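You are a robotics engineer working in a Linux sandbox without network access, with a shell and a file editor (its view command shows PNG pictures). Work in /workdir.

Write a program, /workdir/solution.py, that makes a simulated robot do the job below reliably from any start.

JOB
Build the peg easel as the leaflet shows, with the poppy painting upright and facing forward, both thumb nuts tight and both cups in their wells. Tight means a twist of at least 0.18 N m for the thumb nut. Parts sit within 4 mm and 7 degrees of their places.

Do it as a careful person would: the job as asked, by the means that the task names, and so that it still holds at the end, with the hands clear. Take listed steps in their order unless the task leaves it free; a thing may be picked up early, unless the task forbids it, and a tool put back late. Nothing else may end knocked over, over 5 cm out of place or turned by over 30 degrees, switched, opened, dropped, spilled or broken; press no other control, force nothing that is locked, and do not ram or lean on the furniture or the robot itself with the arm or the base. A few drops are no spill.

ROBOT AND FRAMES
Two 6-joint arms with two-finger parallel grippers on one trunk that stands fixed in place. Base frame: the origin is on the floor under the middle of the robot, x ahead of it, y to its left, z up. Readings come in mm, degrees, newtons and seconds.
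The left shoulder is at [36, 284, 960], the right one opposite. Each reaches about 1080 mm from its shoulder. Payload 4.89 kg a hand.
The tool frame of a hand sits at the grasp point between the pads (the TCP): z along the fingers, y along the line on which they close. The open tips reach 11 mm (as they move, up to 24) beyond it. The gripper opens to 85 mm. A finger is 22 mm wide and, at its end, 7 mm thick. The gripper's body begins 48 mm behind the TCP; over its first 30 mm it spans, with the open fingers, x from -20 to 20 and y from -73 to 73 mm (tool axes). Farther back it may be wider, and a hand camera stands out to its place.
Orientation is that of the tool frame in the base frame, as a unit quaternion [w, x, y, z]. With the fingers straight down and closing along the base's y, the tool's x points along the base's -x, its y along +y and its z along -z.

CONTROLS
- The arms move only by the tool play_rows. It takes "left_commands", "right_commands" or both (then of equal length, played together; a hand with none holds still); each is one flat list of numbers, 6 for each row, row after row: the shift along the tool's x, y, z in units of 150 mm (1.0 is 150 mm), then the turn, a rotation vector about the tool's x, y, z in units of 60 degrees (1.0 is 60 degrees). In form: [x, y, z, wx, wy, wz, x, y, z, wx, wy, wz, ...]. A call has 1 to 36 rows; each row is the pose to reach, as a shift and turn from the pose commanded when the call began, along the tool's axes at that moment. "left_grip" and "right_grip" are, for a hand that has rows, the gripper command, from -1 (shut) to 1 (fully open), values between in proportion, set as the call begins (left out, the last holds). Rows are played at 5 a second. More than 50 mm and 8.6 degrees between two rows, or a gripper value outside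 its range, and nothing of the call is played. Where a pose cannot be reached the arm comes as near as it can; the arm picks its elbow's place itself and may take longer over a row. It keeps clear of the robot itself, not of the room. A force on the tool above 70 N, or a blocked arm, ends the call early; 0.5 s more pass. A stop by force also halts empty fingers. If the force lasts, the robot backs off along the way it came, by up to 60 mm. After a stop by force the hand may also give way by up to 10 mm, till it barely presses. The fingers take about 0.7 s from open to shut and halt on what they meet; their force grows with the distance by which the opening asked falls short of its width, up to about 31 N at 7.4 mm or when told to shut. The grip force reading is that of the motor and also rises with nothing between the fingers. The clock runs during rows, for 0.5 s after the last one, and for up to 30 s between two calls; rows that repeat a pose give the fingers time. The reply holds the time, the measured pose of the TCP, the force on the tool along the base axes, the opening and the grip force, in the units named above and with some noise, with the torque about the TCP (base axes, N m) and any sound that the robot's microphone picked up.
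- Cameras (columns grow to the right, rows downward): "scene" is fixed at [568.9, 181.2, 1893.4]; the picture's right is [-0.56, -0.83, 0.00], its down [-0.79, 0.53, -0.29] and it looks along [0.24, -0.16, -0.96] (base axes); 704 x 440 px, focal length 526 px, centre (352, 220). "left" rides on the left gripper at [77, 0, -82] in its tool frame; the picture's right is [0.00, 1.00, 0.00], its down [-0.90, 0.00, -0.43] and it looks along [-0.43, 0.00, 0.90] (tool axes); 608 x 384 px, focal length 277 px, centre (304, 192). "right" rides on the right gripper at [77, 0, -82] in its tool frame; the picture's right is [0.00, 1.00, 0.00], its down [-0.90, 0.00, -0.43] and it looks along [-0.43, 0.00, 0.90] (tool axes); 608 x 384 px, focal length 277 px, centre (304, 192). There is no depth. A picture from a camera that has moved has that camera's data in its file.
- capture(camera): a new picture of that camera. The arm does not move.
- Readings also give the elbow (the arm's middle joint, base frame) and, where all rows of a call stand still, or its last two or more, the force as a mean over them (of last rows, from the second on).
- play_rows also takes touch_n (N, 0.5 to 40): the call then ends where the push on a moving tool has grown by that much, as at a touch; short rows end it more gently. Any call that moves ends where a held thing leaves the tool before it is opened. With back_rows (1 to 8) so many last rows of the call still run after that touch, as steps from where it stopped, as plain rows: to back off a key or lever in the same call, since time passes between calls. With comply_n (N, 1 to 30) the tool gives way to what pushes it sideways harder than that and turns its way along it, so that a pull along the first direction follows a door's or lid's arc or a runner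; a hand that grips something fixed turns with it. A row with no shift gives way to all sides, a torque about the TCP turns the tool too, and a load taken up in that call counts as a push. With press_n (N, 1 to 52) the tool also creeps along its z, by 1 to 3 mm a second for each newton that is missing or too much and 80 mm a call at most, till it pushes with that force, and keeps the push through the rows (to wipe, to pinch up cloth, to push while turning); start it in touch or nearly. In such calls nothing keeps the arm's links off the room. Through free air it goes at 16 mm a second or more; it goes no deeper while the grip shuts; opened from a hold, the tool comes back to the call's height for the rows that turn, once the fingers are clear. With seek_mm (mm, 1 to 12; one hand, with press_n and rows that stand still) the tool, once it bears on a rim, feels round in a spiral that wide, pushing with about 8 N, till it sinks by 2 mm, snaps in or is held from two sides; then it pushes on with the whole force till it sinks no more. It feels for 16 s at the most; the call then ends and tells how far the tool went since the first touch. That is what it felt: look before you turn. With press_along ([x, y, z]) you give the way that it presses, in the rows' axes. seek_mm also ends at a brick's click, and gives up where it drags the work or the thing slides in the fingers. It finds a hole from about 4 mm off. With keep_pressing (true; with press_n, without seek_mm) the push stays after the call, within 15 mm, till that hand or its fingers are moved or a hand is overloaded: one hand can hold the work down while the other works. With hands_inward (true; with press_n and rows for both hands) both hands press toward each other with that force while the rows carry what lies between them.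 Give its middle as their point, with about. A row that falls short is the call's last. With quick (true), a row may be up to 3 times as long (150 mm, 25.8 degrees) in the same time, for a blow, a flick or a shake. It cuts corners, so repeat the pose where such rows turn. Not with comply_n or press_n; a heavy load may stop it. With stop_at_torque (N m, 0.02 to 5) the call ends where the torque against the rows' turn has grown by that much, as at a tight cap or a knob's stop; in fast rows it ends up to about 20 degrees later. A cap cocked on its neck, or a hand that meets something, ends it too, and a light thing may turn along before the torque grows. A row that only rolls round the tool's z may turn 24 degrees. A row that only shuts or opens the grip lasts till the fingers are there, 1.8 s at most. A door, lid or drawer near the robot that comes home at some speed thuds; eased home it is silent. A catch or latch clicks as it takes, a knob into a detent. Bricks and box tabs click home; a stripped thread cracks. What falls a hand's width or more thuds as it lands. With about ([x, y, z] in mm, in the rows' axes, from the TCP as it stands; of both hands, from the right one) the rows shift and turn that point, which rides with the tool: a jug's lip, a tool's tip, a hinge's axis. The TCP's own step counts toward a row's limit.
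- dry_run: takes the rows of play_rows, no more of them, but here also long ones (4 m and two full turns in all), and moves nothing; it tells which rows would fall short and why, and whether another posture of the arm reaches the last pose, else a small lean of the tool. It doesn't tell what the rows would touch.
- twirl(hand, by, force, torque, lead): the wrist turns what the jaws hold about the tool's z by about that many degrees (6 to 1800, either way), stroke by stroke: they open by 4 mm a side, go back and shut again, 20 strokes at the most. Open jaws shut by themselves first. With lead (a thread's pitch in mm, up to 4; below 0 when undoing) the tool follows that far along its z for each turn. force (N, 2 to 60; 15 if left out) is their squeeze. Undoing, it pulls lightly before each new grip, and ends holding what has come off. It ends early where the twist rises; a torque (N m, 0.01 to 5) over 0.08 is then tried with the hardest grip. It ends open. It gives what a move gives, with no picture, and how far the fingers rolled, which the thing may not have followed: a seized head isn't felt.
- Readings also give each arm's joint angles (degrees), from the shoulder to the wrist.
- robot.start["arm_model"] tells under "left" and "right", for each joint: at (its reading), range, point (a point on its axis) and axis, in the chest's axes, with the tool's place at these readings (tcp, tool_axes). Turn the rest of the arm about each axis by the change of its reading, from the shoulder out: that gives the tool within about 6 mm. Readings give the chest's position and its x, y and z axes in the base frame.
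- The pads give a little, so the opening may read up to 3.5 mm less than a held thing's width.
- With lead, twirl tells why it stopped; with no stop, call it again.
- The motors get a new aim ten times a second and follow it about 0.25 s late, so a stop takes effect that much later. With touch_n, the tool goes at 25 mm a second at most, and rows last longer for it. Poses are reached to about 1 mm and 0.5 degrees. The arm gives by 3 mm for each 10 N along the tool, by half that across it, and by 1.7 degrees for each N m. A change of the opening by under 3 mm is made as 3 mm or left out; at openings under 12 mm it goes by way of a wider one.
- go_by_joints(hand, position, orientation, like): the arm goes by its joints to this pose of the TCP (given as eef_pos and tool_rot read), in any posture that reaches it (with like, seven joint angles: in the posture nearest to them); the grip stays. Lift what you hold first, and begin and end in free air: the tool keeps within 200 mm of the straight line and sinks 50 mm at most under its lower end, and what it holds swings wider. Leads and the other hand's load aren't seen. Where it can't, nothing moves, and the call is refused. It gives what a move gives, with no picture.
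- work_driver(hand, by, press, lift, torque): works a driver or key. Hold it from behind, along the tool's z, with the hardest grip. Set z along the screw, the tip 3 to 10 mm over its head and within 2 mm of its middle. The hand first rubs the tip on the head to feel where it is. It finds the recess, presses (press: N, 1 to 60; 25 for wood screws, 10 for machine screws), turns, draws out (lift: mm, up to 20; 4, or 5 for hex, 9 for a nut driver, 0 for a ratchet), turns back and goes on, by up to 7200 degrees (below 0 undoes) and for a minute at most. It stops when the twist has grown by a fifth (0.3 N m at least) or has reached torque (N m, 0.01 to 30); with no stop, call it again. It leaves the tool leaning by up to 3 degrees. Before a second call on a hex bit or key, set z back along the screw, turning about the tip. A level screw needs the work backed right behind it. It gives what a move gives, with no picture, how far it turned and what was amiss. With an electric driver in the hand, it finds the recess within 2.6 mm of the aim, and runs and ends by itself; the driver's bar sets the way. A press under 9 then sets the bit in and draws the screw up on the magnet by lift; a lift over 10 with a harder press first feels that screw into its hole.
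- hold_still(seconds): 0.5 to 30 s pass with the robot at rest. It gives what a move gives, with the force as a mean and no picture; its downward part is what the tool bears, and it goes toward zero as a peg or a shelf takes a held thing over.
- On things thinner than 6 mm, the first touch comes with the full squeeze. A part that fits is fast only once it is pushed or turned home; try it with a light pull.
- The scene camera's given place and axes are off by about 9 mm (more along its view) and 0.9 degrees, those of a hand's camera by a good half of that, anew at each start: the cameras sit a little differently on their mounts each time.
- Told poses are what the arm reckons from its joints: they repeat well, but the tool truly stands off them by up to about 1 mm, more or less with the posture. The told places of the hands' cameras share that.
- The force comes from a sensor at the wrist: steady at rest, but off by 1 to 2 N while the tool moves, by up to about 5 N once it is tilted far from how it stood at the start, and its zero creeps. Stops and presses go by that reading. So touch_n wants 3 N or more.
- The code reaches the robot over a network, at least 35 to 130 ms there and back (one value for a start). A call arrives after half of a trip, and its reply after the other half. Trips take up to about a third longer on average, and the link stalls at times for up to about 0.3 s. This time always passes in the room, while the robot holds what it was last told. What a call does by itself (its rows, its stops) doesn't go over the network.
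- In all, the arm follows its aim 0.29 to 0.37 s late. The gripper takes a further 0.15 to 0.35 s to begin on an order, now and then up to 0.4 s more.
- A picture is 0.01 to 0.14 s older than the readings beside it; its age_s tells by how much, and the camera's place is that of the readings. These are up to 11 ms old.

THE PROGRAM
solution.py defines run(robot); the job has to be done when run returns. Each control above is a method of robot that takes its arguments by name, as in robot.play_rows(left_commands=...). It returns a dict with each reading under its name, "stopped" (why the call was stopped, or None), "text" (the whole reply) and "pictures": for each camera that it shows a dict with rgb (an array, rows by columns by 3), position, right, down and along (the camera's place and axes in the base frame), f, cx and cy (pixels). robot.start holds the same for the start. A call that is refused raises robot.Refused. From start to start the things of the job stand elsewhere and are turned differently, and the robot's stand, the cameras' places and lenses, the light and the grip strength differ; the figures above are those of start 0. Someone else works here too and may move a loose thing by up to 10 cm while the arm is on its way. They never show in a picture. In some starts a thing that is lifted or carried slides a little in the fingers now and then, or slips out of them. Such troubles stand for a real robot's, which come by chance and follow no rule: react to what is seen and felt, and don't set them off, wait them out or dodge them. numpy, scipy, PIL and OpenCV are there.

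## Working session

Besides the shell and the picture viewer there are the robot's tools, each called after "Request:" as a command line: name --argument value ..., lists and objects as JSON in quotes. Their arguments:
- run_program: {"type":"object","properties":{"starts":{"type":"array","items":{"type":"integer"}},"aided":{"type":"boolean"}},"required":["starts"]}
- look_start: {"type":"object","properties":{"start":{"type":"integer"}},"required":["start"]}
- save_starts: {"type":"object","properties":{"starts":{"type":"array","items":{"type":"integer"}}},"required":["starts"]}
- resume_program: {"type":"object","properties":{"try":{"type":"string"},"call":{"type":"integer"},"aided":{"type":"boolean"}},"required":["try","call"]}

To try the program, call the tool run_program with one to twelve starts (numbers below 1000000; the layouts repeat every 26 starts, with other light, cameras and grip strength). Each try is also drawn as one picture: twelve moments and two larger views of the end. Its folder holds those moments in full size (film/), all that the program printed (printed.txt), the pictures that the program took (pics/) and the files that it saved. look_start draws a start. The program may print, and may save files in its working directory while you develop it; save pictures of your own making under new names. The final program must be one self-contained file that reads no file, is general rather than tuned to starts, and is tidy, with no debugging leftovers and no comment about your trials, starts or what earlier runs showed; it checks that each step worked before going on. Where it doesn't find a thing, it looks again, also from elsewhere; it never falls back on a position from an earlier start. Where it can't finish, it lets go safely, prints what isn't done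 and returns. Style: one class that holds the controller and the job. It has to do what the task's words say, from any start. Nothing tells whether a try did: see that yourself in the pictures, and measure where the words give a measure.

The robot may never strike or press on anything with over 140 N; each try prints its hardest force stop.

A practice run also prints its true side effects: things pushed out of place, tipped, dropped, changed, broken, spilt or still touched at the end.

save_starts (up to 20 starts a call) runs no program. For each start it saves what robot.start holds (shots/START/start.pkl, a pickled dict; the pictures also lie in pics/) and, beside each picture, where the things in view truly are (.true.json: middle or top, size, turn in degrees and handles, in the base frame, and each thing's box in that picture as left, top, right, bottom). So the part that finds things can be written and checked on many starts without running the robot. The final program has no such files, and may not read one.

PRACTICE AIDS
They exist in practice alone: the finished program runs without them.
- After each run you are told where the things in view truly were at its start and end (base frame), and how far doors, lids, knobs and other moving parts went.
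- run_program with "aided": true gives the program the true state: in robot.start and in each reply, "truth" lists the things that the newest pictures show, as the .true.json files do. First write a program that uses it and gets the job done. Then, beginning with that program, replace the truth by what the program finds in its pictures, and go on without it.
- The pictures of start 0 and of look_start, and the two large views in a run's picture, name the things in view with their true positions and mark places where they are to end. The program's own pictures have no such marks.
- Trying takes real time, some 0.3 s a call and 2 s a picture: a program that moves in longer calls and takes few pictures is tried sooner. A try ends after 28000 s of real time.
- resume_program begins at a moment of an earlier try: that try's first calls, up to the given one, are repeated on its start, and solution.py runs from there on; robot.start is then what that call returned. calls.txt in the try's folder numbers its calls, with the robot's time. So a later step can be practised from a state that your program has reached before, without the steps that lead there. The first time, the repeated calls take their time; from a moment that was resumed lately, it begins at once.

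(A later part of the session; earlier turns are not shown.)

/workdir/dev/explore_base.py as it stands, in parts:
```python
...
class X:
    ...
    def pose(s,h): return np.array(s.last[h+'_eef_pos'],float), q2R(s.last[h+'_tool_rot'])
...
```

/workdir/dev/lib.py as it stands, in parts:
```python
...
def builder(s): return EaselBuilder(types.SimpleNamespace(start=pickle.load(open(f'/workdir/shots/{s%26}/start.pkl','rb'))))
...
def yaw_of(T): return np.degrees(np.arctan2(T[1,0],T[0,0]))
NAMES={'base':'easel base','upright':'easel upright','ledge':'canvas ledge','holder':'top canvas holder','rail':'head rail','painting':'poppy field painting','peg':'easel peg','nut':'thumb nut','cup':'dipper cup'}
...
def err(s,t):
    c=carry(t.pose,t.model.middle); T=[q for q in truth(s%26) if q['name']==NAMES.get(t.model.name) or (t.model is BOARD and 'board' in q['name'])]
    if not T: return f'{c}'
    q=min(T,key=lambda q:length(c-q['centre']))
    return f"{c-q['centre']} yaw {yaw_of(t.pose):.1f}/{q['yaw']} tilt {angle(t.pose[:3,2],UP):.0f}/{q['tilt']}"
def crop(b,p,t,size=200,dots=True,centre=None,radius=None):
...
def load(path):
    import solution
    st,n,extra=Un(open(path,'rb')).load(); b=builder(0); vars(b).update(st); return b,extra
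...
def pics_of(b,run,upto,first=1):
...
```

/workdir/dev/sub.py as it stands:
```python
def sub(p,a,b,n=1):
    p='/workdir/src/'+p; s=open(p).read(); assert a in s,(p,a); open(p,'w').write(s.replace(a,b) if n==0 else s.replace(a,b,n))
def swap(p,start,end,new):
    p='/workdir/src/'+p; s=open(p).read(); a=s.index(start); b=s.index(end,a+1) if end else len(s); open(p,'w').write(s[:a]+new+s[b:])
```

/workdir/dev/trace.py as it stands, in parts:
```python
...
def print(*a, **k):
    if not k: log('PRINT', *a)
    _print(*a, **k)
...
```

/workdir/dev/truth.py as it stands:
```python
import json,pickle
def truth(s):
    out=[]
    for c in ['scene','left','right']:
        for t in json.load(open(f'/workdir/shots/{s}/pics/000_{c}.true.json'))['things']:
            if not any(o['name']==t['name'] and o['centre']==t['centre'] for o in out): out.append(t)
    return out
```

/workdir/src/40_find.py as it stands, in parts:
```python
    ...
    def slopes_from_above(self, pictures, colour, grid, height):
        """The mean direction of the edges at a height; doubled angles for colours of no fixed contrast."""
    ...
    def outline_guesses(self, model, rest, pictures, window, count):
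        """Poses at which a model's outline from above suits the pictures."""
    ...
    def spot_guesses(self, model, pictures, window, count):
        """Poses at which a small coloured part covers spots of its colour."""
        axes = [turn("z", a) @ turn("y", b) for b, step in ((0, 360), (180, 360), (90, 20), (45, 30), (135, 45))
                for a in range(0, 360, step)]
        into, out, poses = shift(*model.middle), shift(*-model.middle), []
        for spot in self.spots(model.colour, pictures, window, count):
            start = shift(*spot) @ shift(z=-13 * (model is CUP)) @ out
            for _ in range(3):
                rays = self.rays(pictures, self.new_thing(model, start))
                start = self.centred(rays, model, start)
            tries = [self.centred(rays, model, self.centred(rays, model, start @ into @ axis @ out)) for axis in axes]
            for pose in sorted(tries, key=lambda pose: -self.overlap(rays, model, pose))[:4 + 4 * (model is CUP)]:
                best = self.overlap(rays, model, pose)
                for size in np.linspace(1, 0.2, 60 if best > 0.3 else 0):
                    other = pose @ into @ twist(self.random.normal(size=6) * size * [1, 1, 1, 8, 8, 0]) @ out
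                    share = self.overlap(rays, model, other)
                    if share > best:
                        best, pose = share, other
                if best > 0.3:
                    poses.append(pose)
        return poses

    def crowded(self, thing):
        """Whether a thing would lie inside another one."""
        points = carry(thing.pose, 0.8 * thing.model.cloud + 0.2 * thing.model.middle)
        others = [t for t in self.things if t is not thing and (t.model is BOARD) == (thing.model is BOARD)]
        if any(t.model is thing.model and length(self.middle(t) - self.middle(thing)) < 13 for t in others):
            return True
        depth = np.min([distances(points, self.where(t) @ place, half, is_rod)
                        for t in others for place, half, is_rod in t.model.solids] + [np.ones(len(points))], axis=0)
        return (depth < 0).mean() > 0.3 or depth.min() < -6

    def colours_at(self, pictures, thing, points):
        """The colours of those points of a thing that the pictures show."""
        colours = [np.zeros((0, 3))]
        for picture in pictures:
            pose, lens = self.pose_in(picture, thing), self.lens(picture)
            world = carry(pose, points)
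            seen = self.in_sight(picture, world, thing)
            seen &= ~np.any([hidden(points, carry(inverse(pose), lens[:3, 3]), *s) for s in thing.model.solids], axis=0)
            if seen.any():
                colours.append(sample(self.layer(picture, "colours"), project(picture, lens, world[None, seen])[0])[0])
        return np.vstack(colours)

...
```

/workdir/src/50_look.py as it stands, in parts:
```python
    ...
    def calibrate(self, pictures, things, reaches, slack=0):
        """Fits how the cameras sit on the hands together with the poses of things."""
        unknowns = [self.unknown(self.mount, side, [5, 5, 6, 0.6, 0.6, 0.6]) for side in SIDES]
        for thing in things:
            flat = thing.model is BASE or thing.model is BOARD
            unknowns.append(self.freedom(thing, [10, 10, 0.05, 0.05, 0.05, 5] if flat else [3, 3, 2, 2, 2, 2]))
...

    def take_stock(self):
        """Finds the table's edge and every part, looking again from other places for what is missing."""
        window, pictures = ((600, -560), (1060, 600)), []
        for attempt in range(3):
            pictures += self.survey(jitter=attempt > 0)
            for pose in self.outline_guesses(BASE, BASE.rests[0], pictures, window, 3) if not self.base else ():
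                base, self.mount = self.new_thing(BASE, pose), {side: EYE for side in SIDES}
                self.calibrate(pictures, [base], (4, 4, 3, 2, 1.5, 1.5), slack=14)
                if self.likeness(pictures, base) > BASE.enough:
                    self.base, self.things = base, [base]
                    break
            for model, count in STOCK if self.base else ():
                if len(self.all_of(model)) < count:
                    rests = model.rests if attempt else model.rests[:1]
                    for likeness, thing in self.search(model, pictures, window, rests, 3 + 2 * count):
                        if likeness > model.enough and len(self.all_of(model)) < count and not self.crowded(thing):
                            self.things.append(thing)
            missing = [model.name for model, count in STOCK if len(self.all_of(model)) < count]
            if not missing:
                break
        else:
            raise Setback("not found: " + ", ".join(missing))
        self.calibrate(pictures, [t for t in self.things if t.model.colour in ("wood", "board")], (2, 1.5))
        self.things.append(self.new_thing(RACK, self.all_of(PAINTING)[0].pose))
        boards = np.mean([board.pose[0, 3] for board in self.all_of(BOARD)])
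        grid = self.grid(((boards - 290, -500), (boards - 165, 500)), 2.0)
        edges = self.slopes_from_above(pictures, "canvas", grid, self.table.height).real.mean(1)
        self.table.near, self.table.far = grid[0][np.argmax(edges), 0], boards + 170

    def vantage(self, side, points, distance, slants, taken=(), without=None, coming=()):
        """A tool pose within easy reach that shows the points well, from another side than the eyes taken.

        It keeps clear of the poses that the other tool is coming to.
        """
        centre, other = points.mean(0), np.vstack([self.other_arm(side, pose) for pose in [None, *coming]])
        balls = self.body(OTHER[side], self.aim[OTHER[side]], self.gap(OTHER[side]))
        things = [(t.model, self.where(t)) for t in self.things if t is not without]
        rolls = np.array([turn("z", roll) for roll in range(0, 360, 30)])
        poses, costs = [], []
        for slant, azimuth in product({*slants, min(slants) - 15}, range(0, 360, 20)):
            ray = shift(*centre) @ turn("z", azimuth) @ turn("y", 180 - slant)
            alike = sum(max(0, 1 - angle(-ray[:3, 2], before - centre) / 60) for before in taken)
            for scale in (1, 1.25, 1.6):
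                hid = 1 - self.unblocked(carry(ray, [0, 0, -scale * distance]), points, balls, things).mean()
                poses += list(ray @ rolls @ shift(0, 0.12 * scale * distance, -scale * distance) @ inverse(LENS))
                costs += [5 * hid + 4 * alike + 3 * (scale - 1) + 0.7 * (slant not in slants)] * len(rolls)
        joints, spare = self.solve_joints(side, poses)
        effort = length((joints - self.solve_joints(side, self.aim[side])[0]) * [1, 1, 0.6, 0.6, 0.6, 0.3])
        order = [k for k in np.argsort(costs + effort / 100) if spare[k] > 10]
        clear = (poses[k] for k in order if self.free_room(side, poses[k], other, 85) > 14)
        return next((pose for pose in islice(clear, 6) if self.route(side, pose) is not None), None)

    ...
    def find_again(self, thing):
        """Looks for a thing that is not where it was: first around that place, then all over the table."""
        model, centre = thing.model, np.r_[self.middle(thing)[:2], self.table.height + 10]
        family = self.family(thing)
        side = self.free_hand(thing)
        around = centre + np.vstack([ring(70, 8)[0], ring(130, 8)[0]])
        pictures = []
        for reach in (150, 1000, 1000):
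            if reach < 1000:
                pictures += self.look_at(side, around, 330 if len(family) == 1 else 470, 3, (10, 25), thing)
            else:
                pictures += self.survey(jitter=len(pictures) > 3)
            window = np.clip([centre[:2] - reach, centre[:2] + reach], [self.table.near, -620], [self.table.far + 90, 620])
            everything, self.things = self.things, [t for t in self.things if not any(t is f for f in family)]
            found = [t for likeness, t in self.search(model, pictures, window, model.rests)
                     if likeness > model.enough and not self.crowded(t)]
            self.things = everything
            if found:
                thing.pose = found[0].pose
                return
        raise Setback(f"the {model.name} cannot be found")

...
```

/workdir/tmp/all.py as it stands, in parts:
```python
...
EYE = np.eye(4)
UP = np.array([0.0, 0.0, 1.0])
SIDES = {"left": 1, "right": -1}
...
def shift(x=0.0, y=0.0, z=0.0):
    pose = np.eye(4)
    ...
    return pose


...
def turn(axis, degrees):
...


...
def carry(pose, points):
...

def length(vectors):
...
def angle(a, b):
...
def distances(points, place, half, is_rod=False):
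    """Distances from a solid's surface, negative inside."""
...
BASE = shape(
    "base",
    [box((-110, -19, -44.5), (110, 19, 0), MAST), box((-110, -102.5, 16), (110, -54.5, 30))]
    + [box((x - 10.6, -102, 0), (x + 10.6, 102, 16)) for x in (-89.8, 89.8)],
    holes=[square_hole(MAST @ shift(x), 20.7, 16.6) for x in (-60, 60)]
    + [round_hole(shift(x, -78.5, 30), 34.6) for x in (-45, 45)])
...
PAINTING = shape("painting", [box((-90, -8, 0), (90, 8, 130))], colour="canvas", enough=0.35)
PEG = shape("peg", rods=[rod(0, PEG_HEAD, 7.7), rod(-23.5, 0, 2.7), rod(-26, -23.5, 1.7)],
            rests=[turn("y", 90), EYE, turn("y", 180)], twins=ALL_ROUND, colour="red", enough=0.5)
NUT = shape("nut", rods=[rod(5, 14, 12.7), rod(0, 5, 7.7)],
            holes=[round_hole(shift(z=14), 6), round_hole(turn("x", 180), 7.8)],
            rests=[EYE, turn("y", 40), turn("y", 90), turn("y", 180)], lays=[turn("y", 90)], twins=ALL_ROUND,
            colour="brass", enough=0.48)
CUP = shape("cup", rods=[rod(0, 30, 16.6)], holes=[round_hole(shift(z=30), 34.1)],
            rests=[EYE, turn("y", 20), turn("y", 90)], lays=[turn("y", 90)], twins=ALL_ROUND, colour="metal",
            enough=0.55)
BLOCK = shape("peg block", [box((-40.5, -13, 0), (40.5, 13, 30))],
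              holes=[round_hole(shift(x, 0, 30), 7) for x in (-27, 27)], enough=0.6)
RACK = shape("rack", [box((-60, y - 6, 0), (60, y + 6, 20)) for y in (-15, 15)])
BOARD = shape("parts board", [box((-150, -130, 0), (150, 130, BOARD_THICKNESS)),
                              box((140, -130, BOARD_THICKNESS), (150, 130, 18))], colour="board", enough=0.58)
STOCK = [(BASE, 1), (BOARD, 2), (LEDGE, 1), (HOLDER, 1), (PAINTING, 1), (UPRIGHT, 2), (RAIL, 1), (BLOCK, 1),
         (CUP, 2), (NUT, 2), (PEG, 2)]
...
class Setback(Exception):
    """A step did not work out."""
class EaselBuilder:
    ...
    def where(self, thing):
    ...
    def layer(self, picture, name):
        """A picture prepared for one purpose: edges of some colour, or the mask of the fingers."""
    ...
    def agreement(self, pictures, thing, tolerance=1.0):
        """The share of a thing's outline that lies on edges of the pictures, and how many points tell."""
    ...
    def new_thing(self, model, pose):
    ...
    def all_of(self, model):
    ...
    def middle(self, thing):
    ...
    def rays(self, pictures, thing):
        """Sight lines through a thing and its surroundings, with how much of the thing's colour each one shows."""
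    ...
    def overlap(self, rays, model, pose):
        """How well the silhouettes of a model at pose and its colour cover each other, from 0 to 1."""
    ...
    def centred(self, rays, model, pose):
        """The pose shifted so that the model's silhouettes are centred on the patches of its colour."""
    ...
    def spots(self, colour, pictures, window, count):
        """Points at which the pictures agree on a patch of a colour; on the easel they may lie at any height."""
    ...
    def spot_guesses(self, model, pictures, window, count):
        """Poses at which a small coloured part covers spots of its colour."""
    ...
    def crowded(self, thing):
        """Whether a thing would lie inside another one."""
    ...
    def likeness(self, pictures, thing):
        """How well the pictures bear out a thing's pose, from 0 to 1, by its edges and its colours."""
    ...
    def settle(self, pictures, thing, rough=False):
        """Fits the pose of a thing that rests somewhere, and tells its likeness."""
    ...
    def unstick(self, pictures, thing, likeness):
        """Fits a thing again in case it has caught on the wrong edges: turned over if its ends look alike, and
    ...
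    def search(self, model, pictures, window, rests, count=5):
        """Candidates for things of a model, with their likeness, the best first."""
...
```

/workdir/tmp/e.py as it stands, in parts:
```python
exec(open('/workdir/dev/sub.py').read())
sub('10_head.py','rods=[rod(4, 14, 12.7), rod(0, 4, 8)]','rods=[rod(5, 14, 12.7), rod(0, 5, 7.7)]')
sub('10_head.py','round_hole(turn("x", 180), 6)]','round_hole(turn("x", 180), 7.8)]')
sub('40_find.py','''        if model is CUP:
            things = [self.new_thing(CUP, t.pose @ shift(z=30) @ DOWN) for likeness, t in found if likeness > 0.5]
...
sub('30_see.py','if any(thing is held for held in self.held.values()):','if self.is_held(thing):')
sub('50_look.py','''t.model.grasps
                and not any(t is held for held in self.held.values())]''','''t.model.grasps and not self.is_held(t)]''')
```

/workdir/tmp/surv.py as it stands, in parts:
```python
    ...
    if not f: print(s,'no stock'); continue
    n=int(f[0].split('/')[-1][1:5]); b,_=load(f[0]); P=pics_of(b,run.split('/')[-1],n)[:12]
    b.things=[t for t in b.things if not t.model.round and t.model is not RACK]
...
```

```bash
cd /workdir; ls runs/027_start1/pics | grep png | head -22 | tr '\n' ' '; head -34 runs/027_start1/calls.txt; head -8 runs/027_start1/log.txt | cut -c1-200; for s in 8 10 16 20; do ls runs/02[78]_start$s/pics | grep png | head -24 | tr '\n' ' '; ls runs/02[78]_start$s/ | grep stock; grep survey runs/02[78]_start$s/log.txt | head -3; done
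```

```text
000_left.png 000_right.png 000_scene.png 004_left.png 006_left.png 009_left.png 011_left.png 014_left.png 016_left.png 020_right.png 023_right.png 025_right.png 028_right.png 032_right.png 034_right.png 037_right.png 039_right.png 045_right.png 061_right.png 063_right.png 066_left.png 068_left.png 1 2.6 s play_rows
2 6.8 s play_rows
3 6.9 s capture
4 10.5 s play_rows
5 10.7 s capture
6 13.1 s play_rows
7 13.2 s capture
8 16.8 s play_rows
9 17.0 s capture
10 21.4 s play_rows
11 21.5 s capture
12 24.1 s play_rows
13 24.3 s capture
14 27.9 s play_rows
15 30.9 s play_rows
16 31.0 s capture
17 34.4 s play_rows
18 34.6 s capture
19 37.0 s play_rows
20 37.1 s capture
21 40.7 s play_rows
22 40.9 s capture
23 45.1 s play_rows
24 46.1 s play_rows
25 46.2 s capture
26 48.9 s play_rows
27 49.0 s capture
28 74.3 s play_rows
29 74.4 s capture
30 78.8 s play_rows
31 79.0 s capture
32 81.3 s play_rows
33 85.4 s play_rows
34 87.2 s play_rows
[0] survey; known []
[27] stock namespace(height=740.0, near=np.float64(610.4523881771466), far=np.float64(980.4523881771466)) [array([ 0.19,  3.4 ,  4.33,  0.02, -0.76, -0.19]), array([-4.94, -0.66,  3.24,  0.07, -0.06, 
[27] === move base
[31] inspect right base [ 795.6  -118.05  769.19] yaw 6.2 tilt 0.2 like 0.97 2
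[31] grasp right base cost 2.2 open 52 tip [ 0.    8.36 25.66] z [ 0.   -0.21 -0.98] x [-1. -0. -0.] 
[37]     r  {'touch_n': 6} pos [ 794.8 -104.4  787.4] F [0.6 1.2 0.5] T [-0.15  0.1  -0.01] gap 52.5  
[38]     r  {'right_grip': -1.0} pos [ 794.8 -104.3  787.4] F [1.  0.9 0.7] T [0.01 0.3  0.01] gap 38.1  
[42]     r  {'touch_n': 4} pos [ 741.6 -136.6  787.7] F [-0.1  0.5 -2.4] T [-0.09 -0.23 -0.02] gap 38.1 stopped in row 5 (right hand): TOUCH 
000_left.png 000_right.png 000_scene.png 004_left.png 006_left.png 009_left.png 011_left.png 015_left.png 018_left.png 023_right.png 026_right.png 028_right.png 031_right.png 035_right.png 037_right.png 041_left.png 044_left.png 046_left.png 049_left.png 051_left.png 054_left.png 058_right.png 060_right.png 063_right.png c0057_stock.pkl
[0] survey; known []
[30] survey; known ['base', 'parts board', 'parts board', 'ledge', 'holder', 'painting', 'upright', 'upright', 'rail', 'cup', 'cup', 'nut', 'nut', 'peg', 'peg']
[969] survey; known ['base', 'parts board', 'parts board', 'ledge', 'holder', 'painting', 'upright', 'upright', 'rail', 'cup', 'cup', 'nut', 'nut', 'peg', 'peg', 'peg block', 'rack']
000_left.png 000_right.png 000_scene.png 004_left.png 006_left.png 009_left.png 011_left.png 015_left.png 017_left.png 022_right.png 025_right.png 027_right.png 030_right.png 034_right.png 036_right.png 039_right.png 043_right.png 051_left.png 066_right.png 068_right.png 071_right.png 074_right.png 077_right.png 083_right.png c0029_stock.pkl
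[0] survey; known []
000_left.png 000_right.png 000_scene.png 004_left.png 006_left.png 009_left.png 011_left.png 015_left.png 017_left.png 021_right.png 024_right.png 026_right.png 029_right.png 033_right.png 035_right.png 039_left.png 042_left.png 044_left.png 047_left.png 049_left.png 052_left.png 056_right.png 058_right.png 061_right.png c0055_stock.pkl
[0] survey; known []
[28] survey; known ['base', 'parts board', 'parts board', 'ledge', 'holder', 'upright', 'upright', 'rail', 'peg block', 'cup', 'cup', 'nut', 'nut', 'peg', 'peg']
[277] survey; known ['base', 'parts board', 'parts board', 'ledge', 'holder', 'upright', 'upright', 'rail', 'peg block', 'cup', 'cup', 'nut', 'nut', 'peg', 'peg', 'painting', 'rack']
000_left.png 000_right.png 000_scene.png 004_left.png 006_left.png 009_left.png 011_left.png 015_left.png 017_left.png 021_right.png 024_right.png 026_right.png 029_right.png 033_right.png 035_right.png 039_left.png 042_left.png 044_left.png 047_left.png 049_left.png 052_left.png 056_right.png 058_right.png 061_right.png c0082_stock.pkl
[0] survey; known []
[28] survey; known ['base', 'parts board', 'parts board', 'ledge', 'holder', 'painting', 'upright', 'upright', 'rail', 'peg block', 'cup', 'cup', 'nut', 'peg', 'peg']
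[53] survey; known ['base', 'parts board', 'parts board', 'ledge', 'holder', 'painting', 'upright', 'upright', 'rail', 'peg block', 'cup', 'cup', 'nut', 'peg', 'peg']
```

```bash
cd /workdir; export OMP_NUM_THREADS=1 OPENBLAS_NUM_THREADS=1; sed -i "s/run.split('\/')\[-1\],n)\[:12\]/run.split('\/')[-1],45)[:12]/" tmp/surv.py; timeout 570 python3 tmp/surv.py 1 5 6 8 10 12 15 16 20 2>&1 | cut -c1-220
```

```text
start 1 12
   cup 7s +0.84 [-1.04 -1.57  0.4 ] tilt 23/24
   nut 4s +0.91 [ 0.2  -1.45 -0.95] tilt 2/0 | +0.68 [-1.73 -2.33 -0.57] tilt 38/0
   peg 3s +0.78 [ 0.07 -1.13 -1.2 ] tilt 92/92 | +0.76 [ 0.33 -1.06 -1.59] tilt 89/90
start 5 12
   cup 10s +0.87 [-0.18 -0.02  0.06] tilt 1/0 | +0.86 [-0.77  0.51  0.76] tilt 1/0
   nut 4s +0.78 [ 0.8  -0.22  0.97] tilt 17/0 | +0.78 [-1.    0.43  0.14] tilt 1/0
   peg 3s +0.77 [-0.93  1.04 -0.12] tilt 93/92 | +0.77 [-0.72  0.99 -0.11] tilt 1/0 | -0.62 [-20.72 -15.59  -1.46] tilt 86/92 | -0.59 [-0.86  0.48 25.72] tilt 177/0
start 6 12
   cup 6s +0.84 [0.67 0.21 0.59] tilt 1/0 | +0.80 [ 0.35 -0.53  0.9 ] tilt 14/15 | -0.45 [227.75 341.14  -5.08] tilt 87/15 | -0.41 [223.46 335.83  -0.18] tilt 84/15
   nut 3s +0.89 [ 0.56 -0.59  0.24] tilt 1/0 | +0.58 [-0.78  1.4  -0.5 ] tilt 81/90
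   peg 2s +0.78 [ 0.92 -1.23  0.16] tilt 93/93 | +0.73 [ 0.55 -0.15  1.04] tilt 3/0 | -0.60 [-0.37 -0.8  26.24] tilt 177/0
start 8 12
   cup 7s +0.87 [0.02 0.01 0.3 ] tilt 1/0 | +0.85 [-0.21 -0.53  0.16] tilt 2/0
   nut 3s +0.84 [-0.2  -0.47 -0.34] tilt 1/0 | +0.84 [-0.88 -0.64 -0.23] tilt 49/48
   peg 2s +0.83 [-0.53 -0.19 -0.01] tilt 89/90
start 10 12
   cup 6s +0.86 [-0.24 -0.46  0.86] tilt 1/0 | +0.85 [-0.93 -0.47  0.69] tilt 1/0 | -0.48 [-26.5  349.86  27.66] tilt 85/0 | -0.43 [171.97 355.63  19.53] tilt 89/0
   nut 3s +0.86 [-0.43 -0.86  0.75] tilt 31/30
   peg 3s +0.82 [-0.14 -0.44 -0.23] tilt 90/90 | +0.74 [-0.55 -0.11 -0.01] tilt 1/0 | -0.59 [-1.07 -0.68 25.87] tilt 177/0
start 12 12
   cup 8s +0.86 [0.35 0.73 0.7 ] tilt 1/0 | +0.80 [-0.89  0.51  0.48] tilt 0/0
   nut 3s +0.84 [-0.08  0.77  0.31] tilt 1/0 | +0.79 [0.14 0.07 0.57] tilt 43/42 | -0.42 [  71.62 -779.36   -2.25] tilt 13/42 | -0.40 [  72.76 -778.23    0.73] tilt 57/42
   peg 4s +0.83 [0.06 0.09 0.46] tilt 91/90 | +0.80 [0.15 1.09 0.69] tilt 89/90
start 15 12
   cup 7s +0.81 [-0.76 -1.47 -1.11] tilt 168/18 | +0.80 [ 0.32 -0.23  0.22] tilt 21/21 | -0.41 [ 423.95 -129.38   -1.63] tilt 74/21 | -0.39 [ 411.95 -123.19    6.69] tilt 133/21
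   nut 3s +0.89 [ 1.18 -0.59  0.08] tilt 5/4 | +0.73 [ 3.09  0.14 -0.16] tilt 26/0
   peg 2s +0.76 [ 1.11 -0.38 -0.27] tilt 1/0 | +0.75 [ 0.35 -0.95 -0.26] tilt 90/90 | -0.58 [ 0.62 -0.27 25.48] tilt 179/0
start 16 12
   cup 7s +0.83 [-0.14  0.15 -0.35] tilt 1/0 | +0.80 [-1.41  0.41  1.29] tilt 21/21
   nut 3s +0.88 [-0.09 -0.01 -0.94] tilt 2/0 | +0.74 [-1.01 -1.2  -0.61] tilt 40/0
   peg 3s +0.76 [ 0.11  0.25 -1.35] tilt 1/0 | +0.73 [ 0.02  0.3  -1.17] tilt 1/0 | -0.56 [-0.07  0.19 24.56] tilt 179/0 | -0.54 [ 0.77  1.   24.28] tilt 176/0
start 20 12
   cup 7s +0.82 [0.67 1.44 1.25] tilt 2/0 | +0.74 [-0.85  1.6  -0.38] tilt 16/17 | -0.44 [ 311.33 -198.97   -6.04] tilt 84/0 | -0.44 [ 308.75 -199.28   -3.7 ] tilt 95/0
   nut 3s +0.82 [-0.94  1.28  1.13] tilt 34/30 | +0.64 [3.74 3.68 1.8 ] tilt 83/0
   peg 3s +0.81 [0.52 1.63 0.31] tilt 89/90 | +0.72 [0.52 1.99 0.87] tilt 2/0 | -0.54 [-0.86  0.13 27.97] tilt 173/0 | -0.50 [ 0.87 -5.92 16.88] tilt 125/0
```

```bash
cd /workdir; export OMP_NUM_THREADS=1 OPENBLAS_NUM_THREADS=1; cat dev/mont.py; cat > tmp/surv2.py <<'E'
exec(open('/workdir/dev/lib.py').read())
rows=[]
for s,model in ((1,CUP),(8,PEG),(10,NUT),(15,CUP)):
    run=glob.glob(f'/workdir/runs/02[78]_start{s}')[0]; f=glob.glob(run+'/c*_stock.pkl')
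    b,_=load(f[0]); P=pics_of(b,run.split('/')[-1],45)[:12]
    old=b.all_of(model)
    b.things=[t for t in b.things if t.model is not model and t.model is not RACK]
    print(s,[q['centre'] for q in truth(s) if q['name']==NAMES[model.name]],[b.middle(t) for t in old])
    print(np.array(b.spots(model.colour,P,((600,-560),(1060,600)),7)))
    F=b.search(model,P,((600,-560),(1060,600)),model.rests[:1],7)
    for l,t in F[:14]: print('   ',round(l,2),b.middle(t),round(angle(t.pose[:3,2],UP)),b.crowded(t))
    for t in old:
        C=[c for c in (crop(b,p,t,160,False,radius=45) for p in P) if c is not None][:7]
        rows.append(np.hstack(C+[np.zeros((160,160,3),np.uint8)]*(7-len(C))))
cv2.imwrite('/workdir/tmp/v.png',np.vstack(rows)[...,::-1])
E
python3 tmp/surv2.py
```

```text
import sys, pickle, numpy as np, cv2
def mont(ims, cols, labels=None):
    h=max(i.shape[0] for i in ims); w=max(i.shape[1] for i in ims)
    rows=(len(ims)+cols-1)//cols
    out=np.zeros((rows*h,cols*w,3),np.uint8)
    for k,i in enumerate(ims):
        r,c=divmod(k,cols)
        out[r*h:r*h+i.shape[0],c*w:c*w+i.shape[1]]=i
        if labels: cv2.putText(out,str(labels[k]),(c*w+4,r*h+18),0,0.6,(255,0,255),2)
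    return out
def save(fn,rgb): cv2.imwrite(fn,np.ascontiguousarray(rgb[...,::-1]))
1 [[654.0, 153.0, 760.0], [658.0, -351.0, 760.0]] [array([ 656.85, -352.35,  760.5 ]), array([653.61, 152.2 , 759.17])]
[[ 654. -353.  773.]
 [1059.  205.  752.]
 [ 600. -224.  752.]
 [ 987.  -74.  752.]
 [ 720. -494.  794.]
 [ 603.  -71.  752.]
 [1059.  265.  773.]]
    0.84 [ 656.96 -352.57  760.4 ] 23 False
    0.84 [ 657.04 -352.55  760.62] 23 False
    0.5 [ 649.02 -351.61  754.79] 96 False
    0.49 [ 652.55 -349.78  761.13] 94 False
    0.49 [ 651.66 -349.84  759.9 ] 95 False
    0.42 [ 646.36 -349.09  761.84] 102 False
    0.42 [ 642.   -350.5   766.56] 138 False
    0.38 [ 641.1  -352.9   765.14] 40 False
    0.2 [ 713.42 -494.24  781.3 ] 86 True
    0.2 [ 713.55 -494.88  778.34] 106 True
8 [[853.0, 240.0, 772.0], [802.0, 224.0, 754.0]] [array([801.48, 223.82, 754.3 ]), array([852.7 , 240.3 , 771.99])]
[[ 789.  226.  752.]
 [ 852.  241.  794.]
 [ 858. -491.  752.]
 [ 804. -494.  752.]
 [ 765. -494.  752.]
 [ 792. -524.  752.]]
    0.84 [852.81 240.06 771.67] 1 True
    0.84 [852.84 240.18 771.72] 0 True
    0.84 [852.84 240.03 771.66] 1 True
    0.84 [852.79 240.11 771.67] 1 True
    0.83 [801.45 223.81 754.01] 90 False
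    0.83 [801.45 223.86 754.  ] 89 False
    0.82 [801.45 223.82 754.02] 90 False
    0.81 [801.49 223.99 754.68] 92 False
10 [[968.0, 384.0, 747.0], [760.0, 382.0, 750.0]] [array([759.42, 381.31, 750.81]), array([967.84, 383.62, 746.82])]
[[ 759.  382.  752.]
 [ 966.  382.  752.]
 [ 816.   -5.  794.]
 [ 936.  -14.  794.]
 [ 918. -185.  773.]
 [ 843. -275.  773.]
 [ 861. -374.  773.]]
    0.85 [759.38 381.26 750.72] 31 False
    0.85 [759.54 381.25 750.49] 31 False
    0.85 [759.3  381.44 750.36] 31 False
    0.85 [759.29 381.49 750.43] 31 False
    0.33 [ 848.53 -280.84  762.78] 123 True
    0.3 [ 917.23 -186.61  759.6 ] 41 True
    0.28 [ 844.55 -280.27  761.06] 96 True
    0.28 [936.11 -13.34 785.49] 75 True
    0.27 [818.67  -7.02 788.45] 170 True
    0.26 [937.25 -11.89 785.58] 96 True
    0.25 [ 845.94 -277.    761.25] 63 True
    0.25 [ 918.46 -185.58  758.13] 81 True
    0.24 [ 919.95 -181.77  761.96] 127 True
    0.22 [ 849.4  -280.6   760.64] 101 True
15 [[653.0, 212.0, 759.0], [668.0, -422.0, 759.0]] [array([653.08, 211.62, 759.23]), array([ 668.24, -422.88,  758.58])]
[[ 666. -422.  773.]
 [ 651.  211.  773.]
 [1059.  172.  752.]
 [ 600. -215.  752.]
 [1059.   88.  773.]
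 [ 606.  -74.  752.]
 [1029.  310.  752.]]
    0.81 [ 667.24 -423.47  757.89] 168 False
    0.81 [ 666.89 -423.13  756.86] 169 False
    0.8 [653.32 211.77 759.22] 21 False
    0.79 [653.29 211.73 759.14] 20 False
    0.62 [ 654.84 -421.48  761.15] 39 False
    0.62 [ 655.88 -423.02  758.83] 36 False
    0.58 [ 661.6  -422.49  755.17] 89 False
    0.58 [ 662.04 -422.65  756.49] 95 False
    0.58 [ 662.01 -422.72  756.25] 95 False
    0.47 [640.85 207.69 766.61] 148 False
    0.44 [650.23 211.13 766.19] 93 False
    0.42 [643.06 208.99 771.86] 29 False
    0.42 [642.56 209.11 770.25] 26 False
    0.41 [1076.95   82.62  757.37] 74 False
```

View /workdir/tmp/v.png

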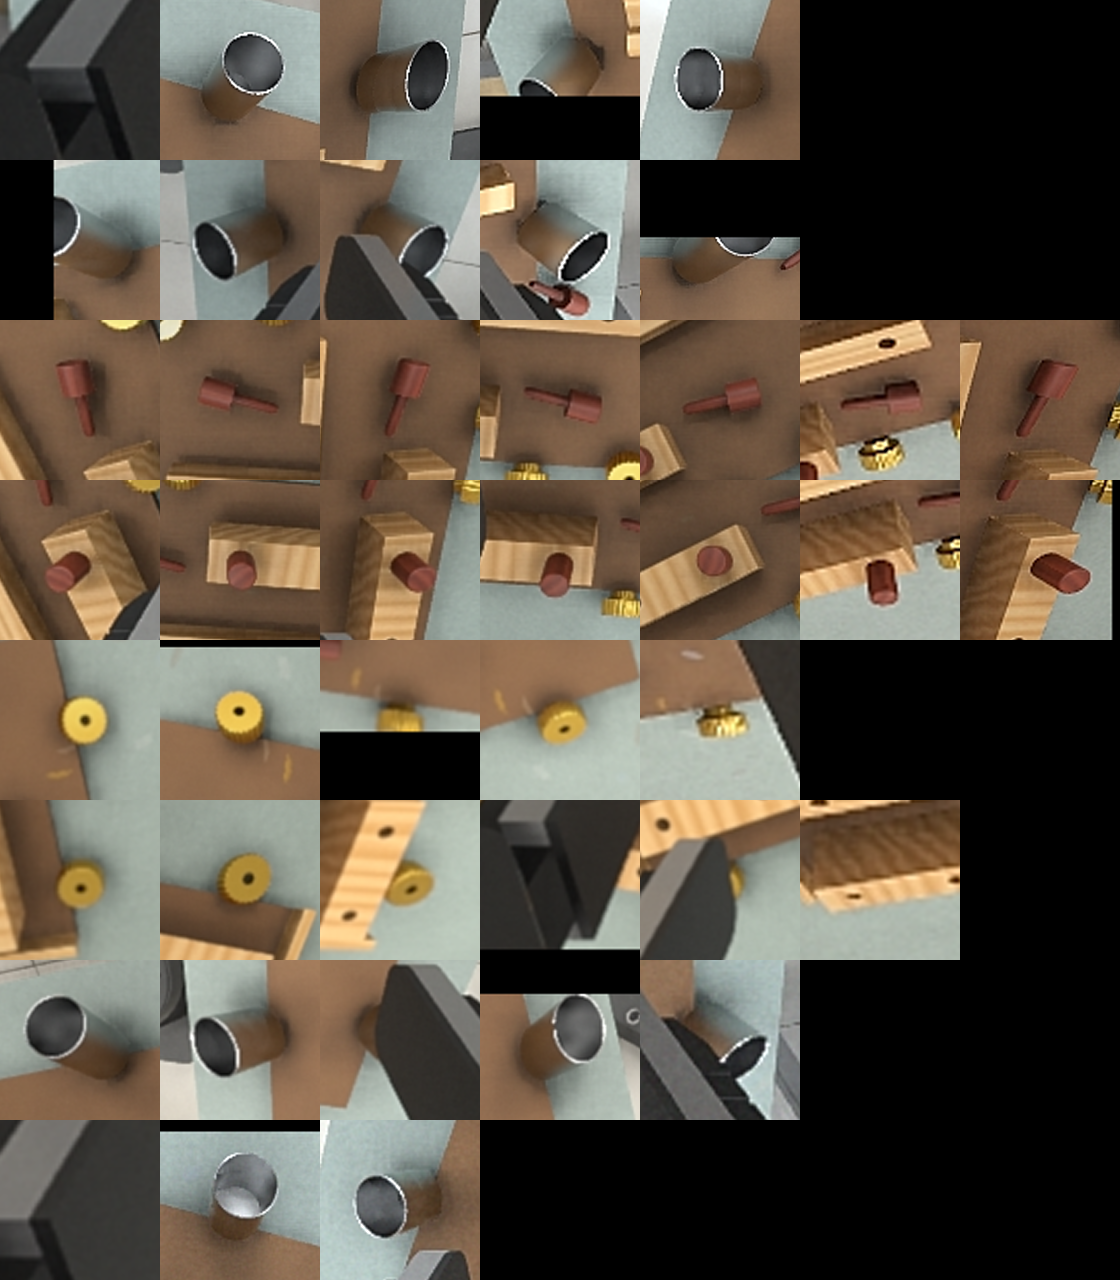

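```bash
cd /workdir; export OMP_NUM_THREADS=1 OPENBLAS_NUM_THREADS=1; cat > tmp/surv3.py <<'E'
exec(open('/workdir/dev/lib.py').read())
def get(s):
    run=glob.glob(f'/workdir/runs/02[78]_start{s}')[0]; f=glob.glob(run+'/c*_stock.pkl')
    b,_=load(f[0]); return b,pics_of(b,run.split('/')[-1],45)[:12]
for s in (5,6,7,8,9,10,14):
    b,P=get(s); print(s,[(b.middle(t),round(yaw_of(t.pose))) for t in b.all_of(BLOCK)],[(b.middle(t),b.crowded(t),np.min(distances(carry(t.pose,.8*PEG.cloud+.2*PEG.middle),b.all_of(BLOCK)[0].pose@BLOCK.solids[0][0],BLOCK.solids[0][1])).round(1)) for t in b.all_of(PEG)])
b,P=get(10); t=b.all_of(NUT)[1]
print(b.likeness(P,t),b.agreement(P,t)); r=b.rays(P,t); print(len(r.points),np.unique(r.views),r.tints.sum(),b.overlap(r,NUT,t.pose))
b.things=[x for x in b.things if x.model is not NUT and x.model is not RACK]
start=shift(966,382,752)@shift(*-NUT.middle)
for _ in range(3):
    r=b.rays(P,b.new_thing(NUT,start)); start=b.centred(r,NUT,start); print(carry(start,NUT.middle),b.overlap(r,NUT,start),[(v,(r.tints*(r.views==v)).sum().round(),(r.views==v).sum()) for v in np.unique(r.views)])
C=[]
for p in P:
    c=crop(b,p,t,160,False,radius=30)
    if c is not None:
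        q=Record(**vars(p)); q.rgb=np.uint8(np.dstack([b.layer(p,'brass')*255]*3)); C.append(np.vstack([c,crop(b,q,t,160,False,radius=30)]))
cv2.imwrite('/workdir/tmp/v.png',np.hstack(C)[...,::-1])
E
python3 tmp/surv3.py
```

```text
5 [(array([889.43, 285.79, 761.19]), -180)] [(array([657.43, 240.03, 749.48]), np.False_, np.float64(178.9)), (array([885.14, 338.21, 761.69]), np.False_, np.float64(33.1))]
6 [(array([890.79, 334.47, 761.17]), 0)] [(array([659.91, 352.64, 749.36]), np.False_, np.float64(174.3)), (array([890.21, 392.51, 762.25]), np.False_, np.float64(38.9))]
7 [(array([941.15, 435.26, 761.8 ]), 180)] [(array([738.48, 427.92, 754.04]), np.False_, np.float64(153.0)), (array([941.92, 481.99, 762.18]), np.False_, np.float64(27.0))]
8 [(array([879.96, 242.99, 760.87]), -174)] [(array([801.48, 223.82, 754.3 ]), np.False_, np.float64(22.3)), (array([852.7 , 240.3 , 771.99]), np.True_, np.float64(-10.8))]
9 [(array([889.11, 285.69, 761.24]), -180)] [(array([894.42, 335.11, 761.78]), np.False_, np.float64(30.1)), (array([892.21, 247.57, 754.59]), np.False_, np.float64(18.2))]
10 [(array([939.64, 334.74, 760.77]), -180)] [(array([823.87, 330.52, 753.64]), np.False_, np.float64(57.8)), (array([882.46, 390.75, 761.84]), np.False_, np.float64(40.2))]
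14 [(array([937.65, 334.94, 761.25]), 0)] [(array([794.58, 390.53, 766.3 ]), np.False_, np.float64(104.7)), (array([748.81, 392.41, 766.62]), np.False_, np.float64(148.5))]
0.8750621921901549 (np.float64(0.9365433352320588), np.float64(157.1))
1130 [0. 1. 5.] 461.3733722961401 0.8340747634955522
[967.13 383.   748.51] 0.8528818583798498 [(np.float64(0.0), np.float64(221.0), np.int64(529)), (np.float64(1.0), np.float64(226.0), np.int64(529)), (np.float64(5.0), np.float64(0.0), np.int64(63))]
[967.35 383.02 748.09] 0.8485445307952167 [(np.float64(0.0), np.float64(225.0), np.int64(529)), (np.float64(1.0), np.float64(230.0), np.int64(529)), (np.float64(5.0), np.float64(1.0), np.int64(71))]
[967.36 383.02 748.07] 0.8516862689071851 [(np.float64(0.0), np.float64(226.0), np.int64(529)), (np.float64(1.0), np.float64(231.0), np.int64(529)), (np.float64(5.0), np.float64(0.0), np.int64(67))]
```

View /workdir/tmp/v.png

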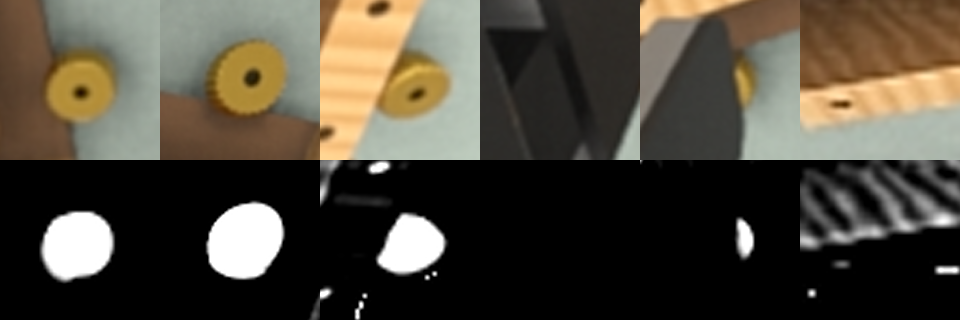

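```bash
cd /workdir; export OMP_NUM_THREADS=1 OPENBLAS_NUM_THREADS=1; cat > tmp/surv3.py <<'E'
exec(open('/workdir/dev/lib.py').read())
def get(s):
    run=glob.glob(f'/workdir/runs/02[78]_start{s}')[0]; f=glob.glob(run+'/c*_stock.pkl')
    b,_=load(f[0]); return b,pics_of(b,run.split('/')[-1],45)[:12]
b,P=get(10)
b.things=[x for x in b.things if x.model is not NUT and x.model is not RACK]
for pose in b.spot_guesses(NUT,P,((900,300),(1060,450)),1):
    t=b.new_thing(NUT,pose); print(b.middle(t),angle(pose[:3,2],UP)); l=b.settle(P,t); print('  ',l,b.middle(t),angle(t.pose[:3,2],UP)); l=b.unstick(P,t,l); print('  ',l,b.middle(t),angle(t.pose[:3,2],UP),carry(t.pose,NUT.cloud)[:,2].min())
b,P=get(5); t=b.all_of(PEG)[1]
C=[c for c in (crop(b,p,t,160,False,radius=45) for p in P) if c is not None]
cv2.imwrite('/workdir/tmp/v.png',np.hstack(C)[...,::-1])
E
python3 tmp/surv3.py
```

```text
[965.5  381.67 750.13] 101.53873257048818
   0.6555659100022173 [966.13 382.84 747.59] 101.03787604046299
   0.6865239559100912 [972.69 384.8  745.75] 82.13204018534411 733.3215044628671
[965.23 382.16 750.3 ] 100.07831220635809
   0.6453234232399121 [965.92 383.29 747.58] 99.5741016924428
   0.6695425275220733 [972.49 384.71 746.12] 82.57598840755007 733.6326887056753
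[969.19 383.66 750.49] 76.33952029088829
   0.6699025068162314 [971.84 384.75 746.86] 80.40737413502211
   0.6699025068162314 [971.84 384.75 746.86] 80.40737413502211 734.3720630220432
[968.61 383.36 750.95] 88.36950201423855
   0.6692638005481784 [972.4  384.64 746.31] 82.87573997767262
   0.6692638005481784 [972.4  384.64 746.31] 82.87573997767262 733.8751119770534
```

View /workdir/tmp/v.png

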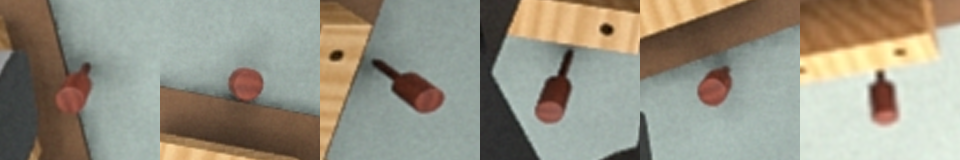

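```bash
cd /workdir; export OMP_NUM_THREADS=1 OPENBLAS_NUM_THREADS=1; cat > tmp/surv3.py <<'E'
exec(open('/workdir/dev/lib.py').read())
def get(s):
    run=glob.glob(f'/workdir/runs/02[78]_start{s}')[0]; f=glob.glob(run+'/c*_stock.pkl')
    b,_=load(f[0]); return b,pics_of(b,run.split('/')[-1],45)[:12]
b,P=get(10); self=b; model=NUT; pictures=P
b.things=[x for x in b.things if x.model is not NUT and x.model is not RACK]
axes = [(a,bb,turn("z", a) @ turn("y", bb)) for bb, step in ((0, 360), (180, 360), (90, 20), (45, 30), (135, 45)) for a in range(0, 360, step)]
into, out, poses = shift(*model.middle), shift(*-model.middle), []
for spot in self.spots(model.colour, pictures, ((900,300),(1060,450)), 1):
    print(spot)
    start = shift(*spot) @ shift(z=-13 * (model is CUP)) @ out
    for _ in range(3):
        rays = self.rays(pictures, self.new_thing(model, start))
        start = self.centred(rays, model, start); print(carry(start,model.middle),b.overlap(rays,NUT,start),[(v,(rays.tints*(rays.views==v)).sum().round(),(rays.views==v).sum()) for v in np.unique(rays.views)])
    tries = [(a,bb,self.centred(rays, model, self.centred(rays, model, start @ into @ axis @ out))) for a,bb,axis in axes]
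    for a,bb,p in sorted(tries,key=lambda t:-b.overlap(rays,NUT,t[2]))[:16]: print(a,bb,carry(p,NUT.middle),b.overlap(rays,NUT,p))
E
python3 tmp/surv3.py
```

```text
[966. 384. 752.]
[967.2  383.05 748.4 ] 0.8463092522458023 [(np.float64(0.0), np.float64(221.0), np.int64(529)), (np.float64(1.0), np.float64(225.0), np.int64(529)), (np.float64(5.0), np.float64(1.0), np.int64(69))]
[967.35 383.02 748.09] 0.8496398463025309 [(np.float64(0.0), np.float64(225.0), np.int64(529)), (np.float64(1.0), np.float64(231.0), np.int64(529)), (np.float64(5.0), np.float64(1.0), np.int64(71))]
[967.37 383.02 748.06] 0.8516533638239209 [(np.float64(0.0), np.float64(226.0), np.int64(529)), (np.float64(1.0), np.float64(231.0), np.int64(529)), (np.float64(5.0), np.float64(0.0), np.int64(67))]
0 90 [965.4  383.   750.19] 0.8768968347294926
20 90 [965.66 382.07 750.39] 0.8689798322741511
200 90 [969.04 383.45 750.27] 0.8667628716240566
180 90 [968.71 383.03 751.26] 0.8633251819494152
270 135 [967.34 384.65 752.26] 0.8612676944871349
120 45 [968.21 381.48 748.85] 0.8581923279310016
90 45 [966.91 381.48 749.65] 0.8562610511874804
180 45 [969.37 383.07 748.5 ] 0.8556279263064924
45 135 [965.98 381.74 752.32] 0.8547981198062626
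0 180 [967.37 382.95 753.06] 0.8535263787086235
0 135 [965.73 383.13 752.2 ] 0.8529029597559566
150 45 [968.86 382.14 748.73] 0.8524988137785559
315 135 [966.16 384.27 752.05] 0.8520148752981467
0 0 [967.33 383.01 748.16] 0.8516985788312613
240 45 [967.96 384.44 749.26] 0.8418681605190973
210 45 [968.74 384.   748.82] 0.8408768506090363
```

```bash
cd /workdir; export OMP_NUM_THREADS=1 OPENBLAS_NUM_THREADS=1; python3 - <<'E'
exec(open('dev/sub.py').read())
sub('40_find.py',"""            for pose in sorted(tries, key=lambda pose: -self.overlap(rays, model, pose))[:4 + 4 * (model is CUP)]:""",
"""            poses += [pose for pose in tries[:1] if self.overlap(rays, model, pose) > 0.5]
            for pose in sorted(tries, key=lambda pose: -self.overlap(rays, model, pose))[:4 + 4 * (model is CUP)]:""")
swap('40_find.py',"    def crowded(","    def colours_at(",'''    def crowded(self, thing):
        """Whether a thing would lie inside another one."""
        model = thing.model
        points, bulk = carry(thing.pose, 0.8 * model.cloud + 0.2 * model.middle), model.solids[0][0][:3, 3]
        others = [t for t in self.things if t is not thing and (t.model is BOARD) == (model is BOARD)
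                  and {t.model.name, model.name} != {PEG.name, BLOCK.name}]
        if any(t.model is model and length(carry(self.where(t), bulk) - carry(thing.pose, bulk)) < 13 for t in others):
            return True
        depth = np.min([distances(points, self.where(t) @ place, half, is_rod)
                        for t in others for place, half, is_rod in t.model.solids] + [np.ones(len(points))], axis=0)
        return (depth < 0).mean() > 0.3 or depth.min() < -6

''')
swap('50_look.py',"    def take_stock(","    def vantage(",'''    def find_base(self, pictures):
        """Finds the base, and with it roughly how the cameras sit on the hands."""
        for pose in self.outline_guesses(BASE, BASE.rests[0], pictures, self.window(), 3):
            base, self.mount = self.new_thing(BASE, pose), {side: EYE for side in SIDES}
            self.calibrate(pictures, [base], (4, 4, 3, 2, 1.5, 1.5), slack=14)
            if self.likeness(pictures, base) > BASE.enough:
                self.base, self.things = base, [base]
                return

    def find_edges(self, pictures):
        """Finds the table's near edge, and the foot of the leaflet behind the boards."""
        boards = np.mean([board.pose[0, 3] for board in self.all_of(BOARD)])
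        grid = self.grid(((boards - 290, -500), (boards - 165, 500)), 2.0)
        edges = self.slopes_from_above(pictures, "canvas", grid, self.table.height).real.mean(1)
        self.table.near, self.table.far = grid[0][np.argmax(edges), 0], boards + 170

    def window(self, beyond=0):
        """The corners of the part of the table on which things are looked for."""
        near, far = self.table.near or 600, self.table.far or 1060
        return np.array([(near, -590 - beyond), (far + beyond, 590 + beyond)])

    def take_stock(self):
        """Finds the table's edge and every part, looking again from other places for what is missing."""
        pictures = []
        for attempt in range(4):
            pictures += self.survey(jitter=attempt > 0)
            if not self.base:
                self.find_base(pictures)
            for model, count in STOCK if self.base else ():
                if len(self.all_of(model)) < count:
                    rests = model.rests if attempt else model.rests[:1]
                    for likeness, thing in self.search(model, pictures, self.window(), rests, 3 + 2 * count + attempt):
                        if likeness > model.enough and len(self.all_of(model)) < count and not self.crowded(thing):
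                            self.things.append(thing)
                    if model is BOARD and len(self.all_of(model)) == count:
                        self.find_edges(pictures)
            missing = [model.name for model, count in STOCK if len(self.all_of(model)) < count]
            if not missing:
                break
        else:
            raise Setback("not found: " + ", ".join(missing))
        self.calibrate(pictures, [t for t in self.things if t.model.colour in ("wood", "board")], (2, 1.5))
        self.things.append(self.new_thing(RACK, self.all_of(PAINTING)[0].pose))

''')
sub('50_look.py',"window = np.clip([centre[:2] - reach, centre[:2] + reach], [self.table.near, -620], [self.table.far + 90, 620])","window = np.clip([centre[:2] - reach, centre[:2] + reach], *self.window(90))")
E
cat > tmp/surv.py <<'E'
exec(open('/workdir/dev/lib.py').read())
for run in sorted(glob.glob('/workdir/runs/02[78]_start*'),key=lambda r:int(r.split('start')[1])):
    s=int(run.split('start')[1])
    if len(sys.argv)>1 and str(s) not in sys.argv[1:]: continue
    b=builder(s); P=pics_of(b,run.split('/')[-1],45)[:12]; n=[0]; t0=time.time()
    def survey(jitter):
        n[0]+=1
        if n[0]>1: raise Setback('again '+str([m.name for m,c in STOCK if len(b.all_of(m))<c]))
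        return P
    b.survey=survey
    try: b.take_stock(); res='ok'
    except Setback as e: res=str(e)
    bad=[]
    for t in b.things:
        if t.model.name in NAMES:
            c=carry(t.pose,t.model.middle); T=[q for q in truth(s%26) if q['name']==NAMES.get(t.model.name)]
            q=min(T,key=lambda q:length(c-q['centre']))
            if t.model is not BASE and (length(c-q['centre'])>4 or abs(angle(t.pose[:3,2],UP)-q['tilt'])>12): bad.append(f'{t.model.name} {b.likeness(P,t):.2f} {err(s,t)}')
    print(s,res,b.table.near,f'{time.time()-t0:.0f}s',*bad,flush=True)
E
timeout 575 python3 tmp/surv.py 1 8 10 15 16 20 2 3 4 5
```

```text
1 again ['cup'] 610.4330557605409 25s painting 0.50 [ 0.33 -5.5  -3.89] yaw 176.3/176.0 tilt 3/0
2 ok 609.5138426566343 27s
3 ok 610.3858829019402 30s
4 ok 659.8495033731595 25s
5 ok 609.7209031608238 29s
8 again ['peg block'] 609.9789578827822 28s
10 ok 660.5385652511026 31s
15 ok 612.5392366103576 32s cup 0.82 [-0.58 -1.34 -0.93] yaw 179.7/-154.0 tilt 168/18
16 ok 709.5687603300966 30s
20 again ['cup'] 610.7633726458533 31s
```

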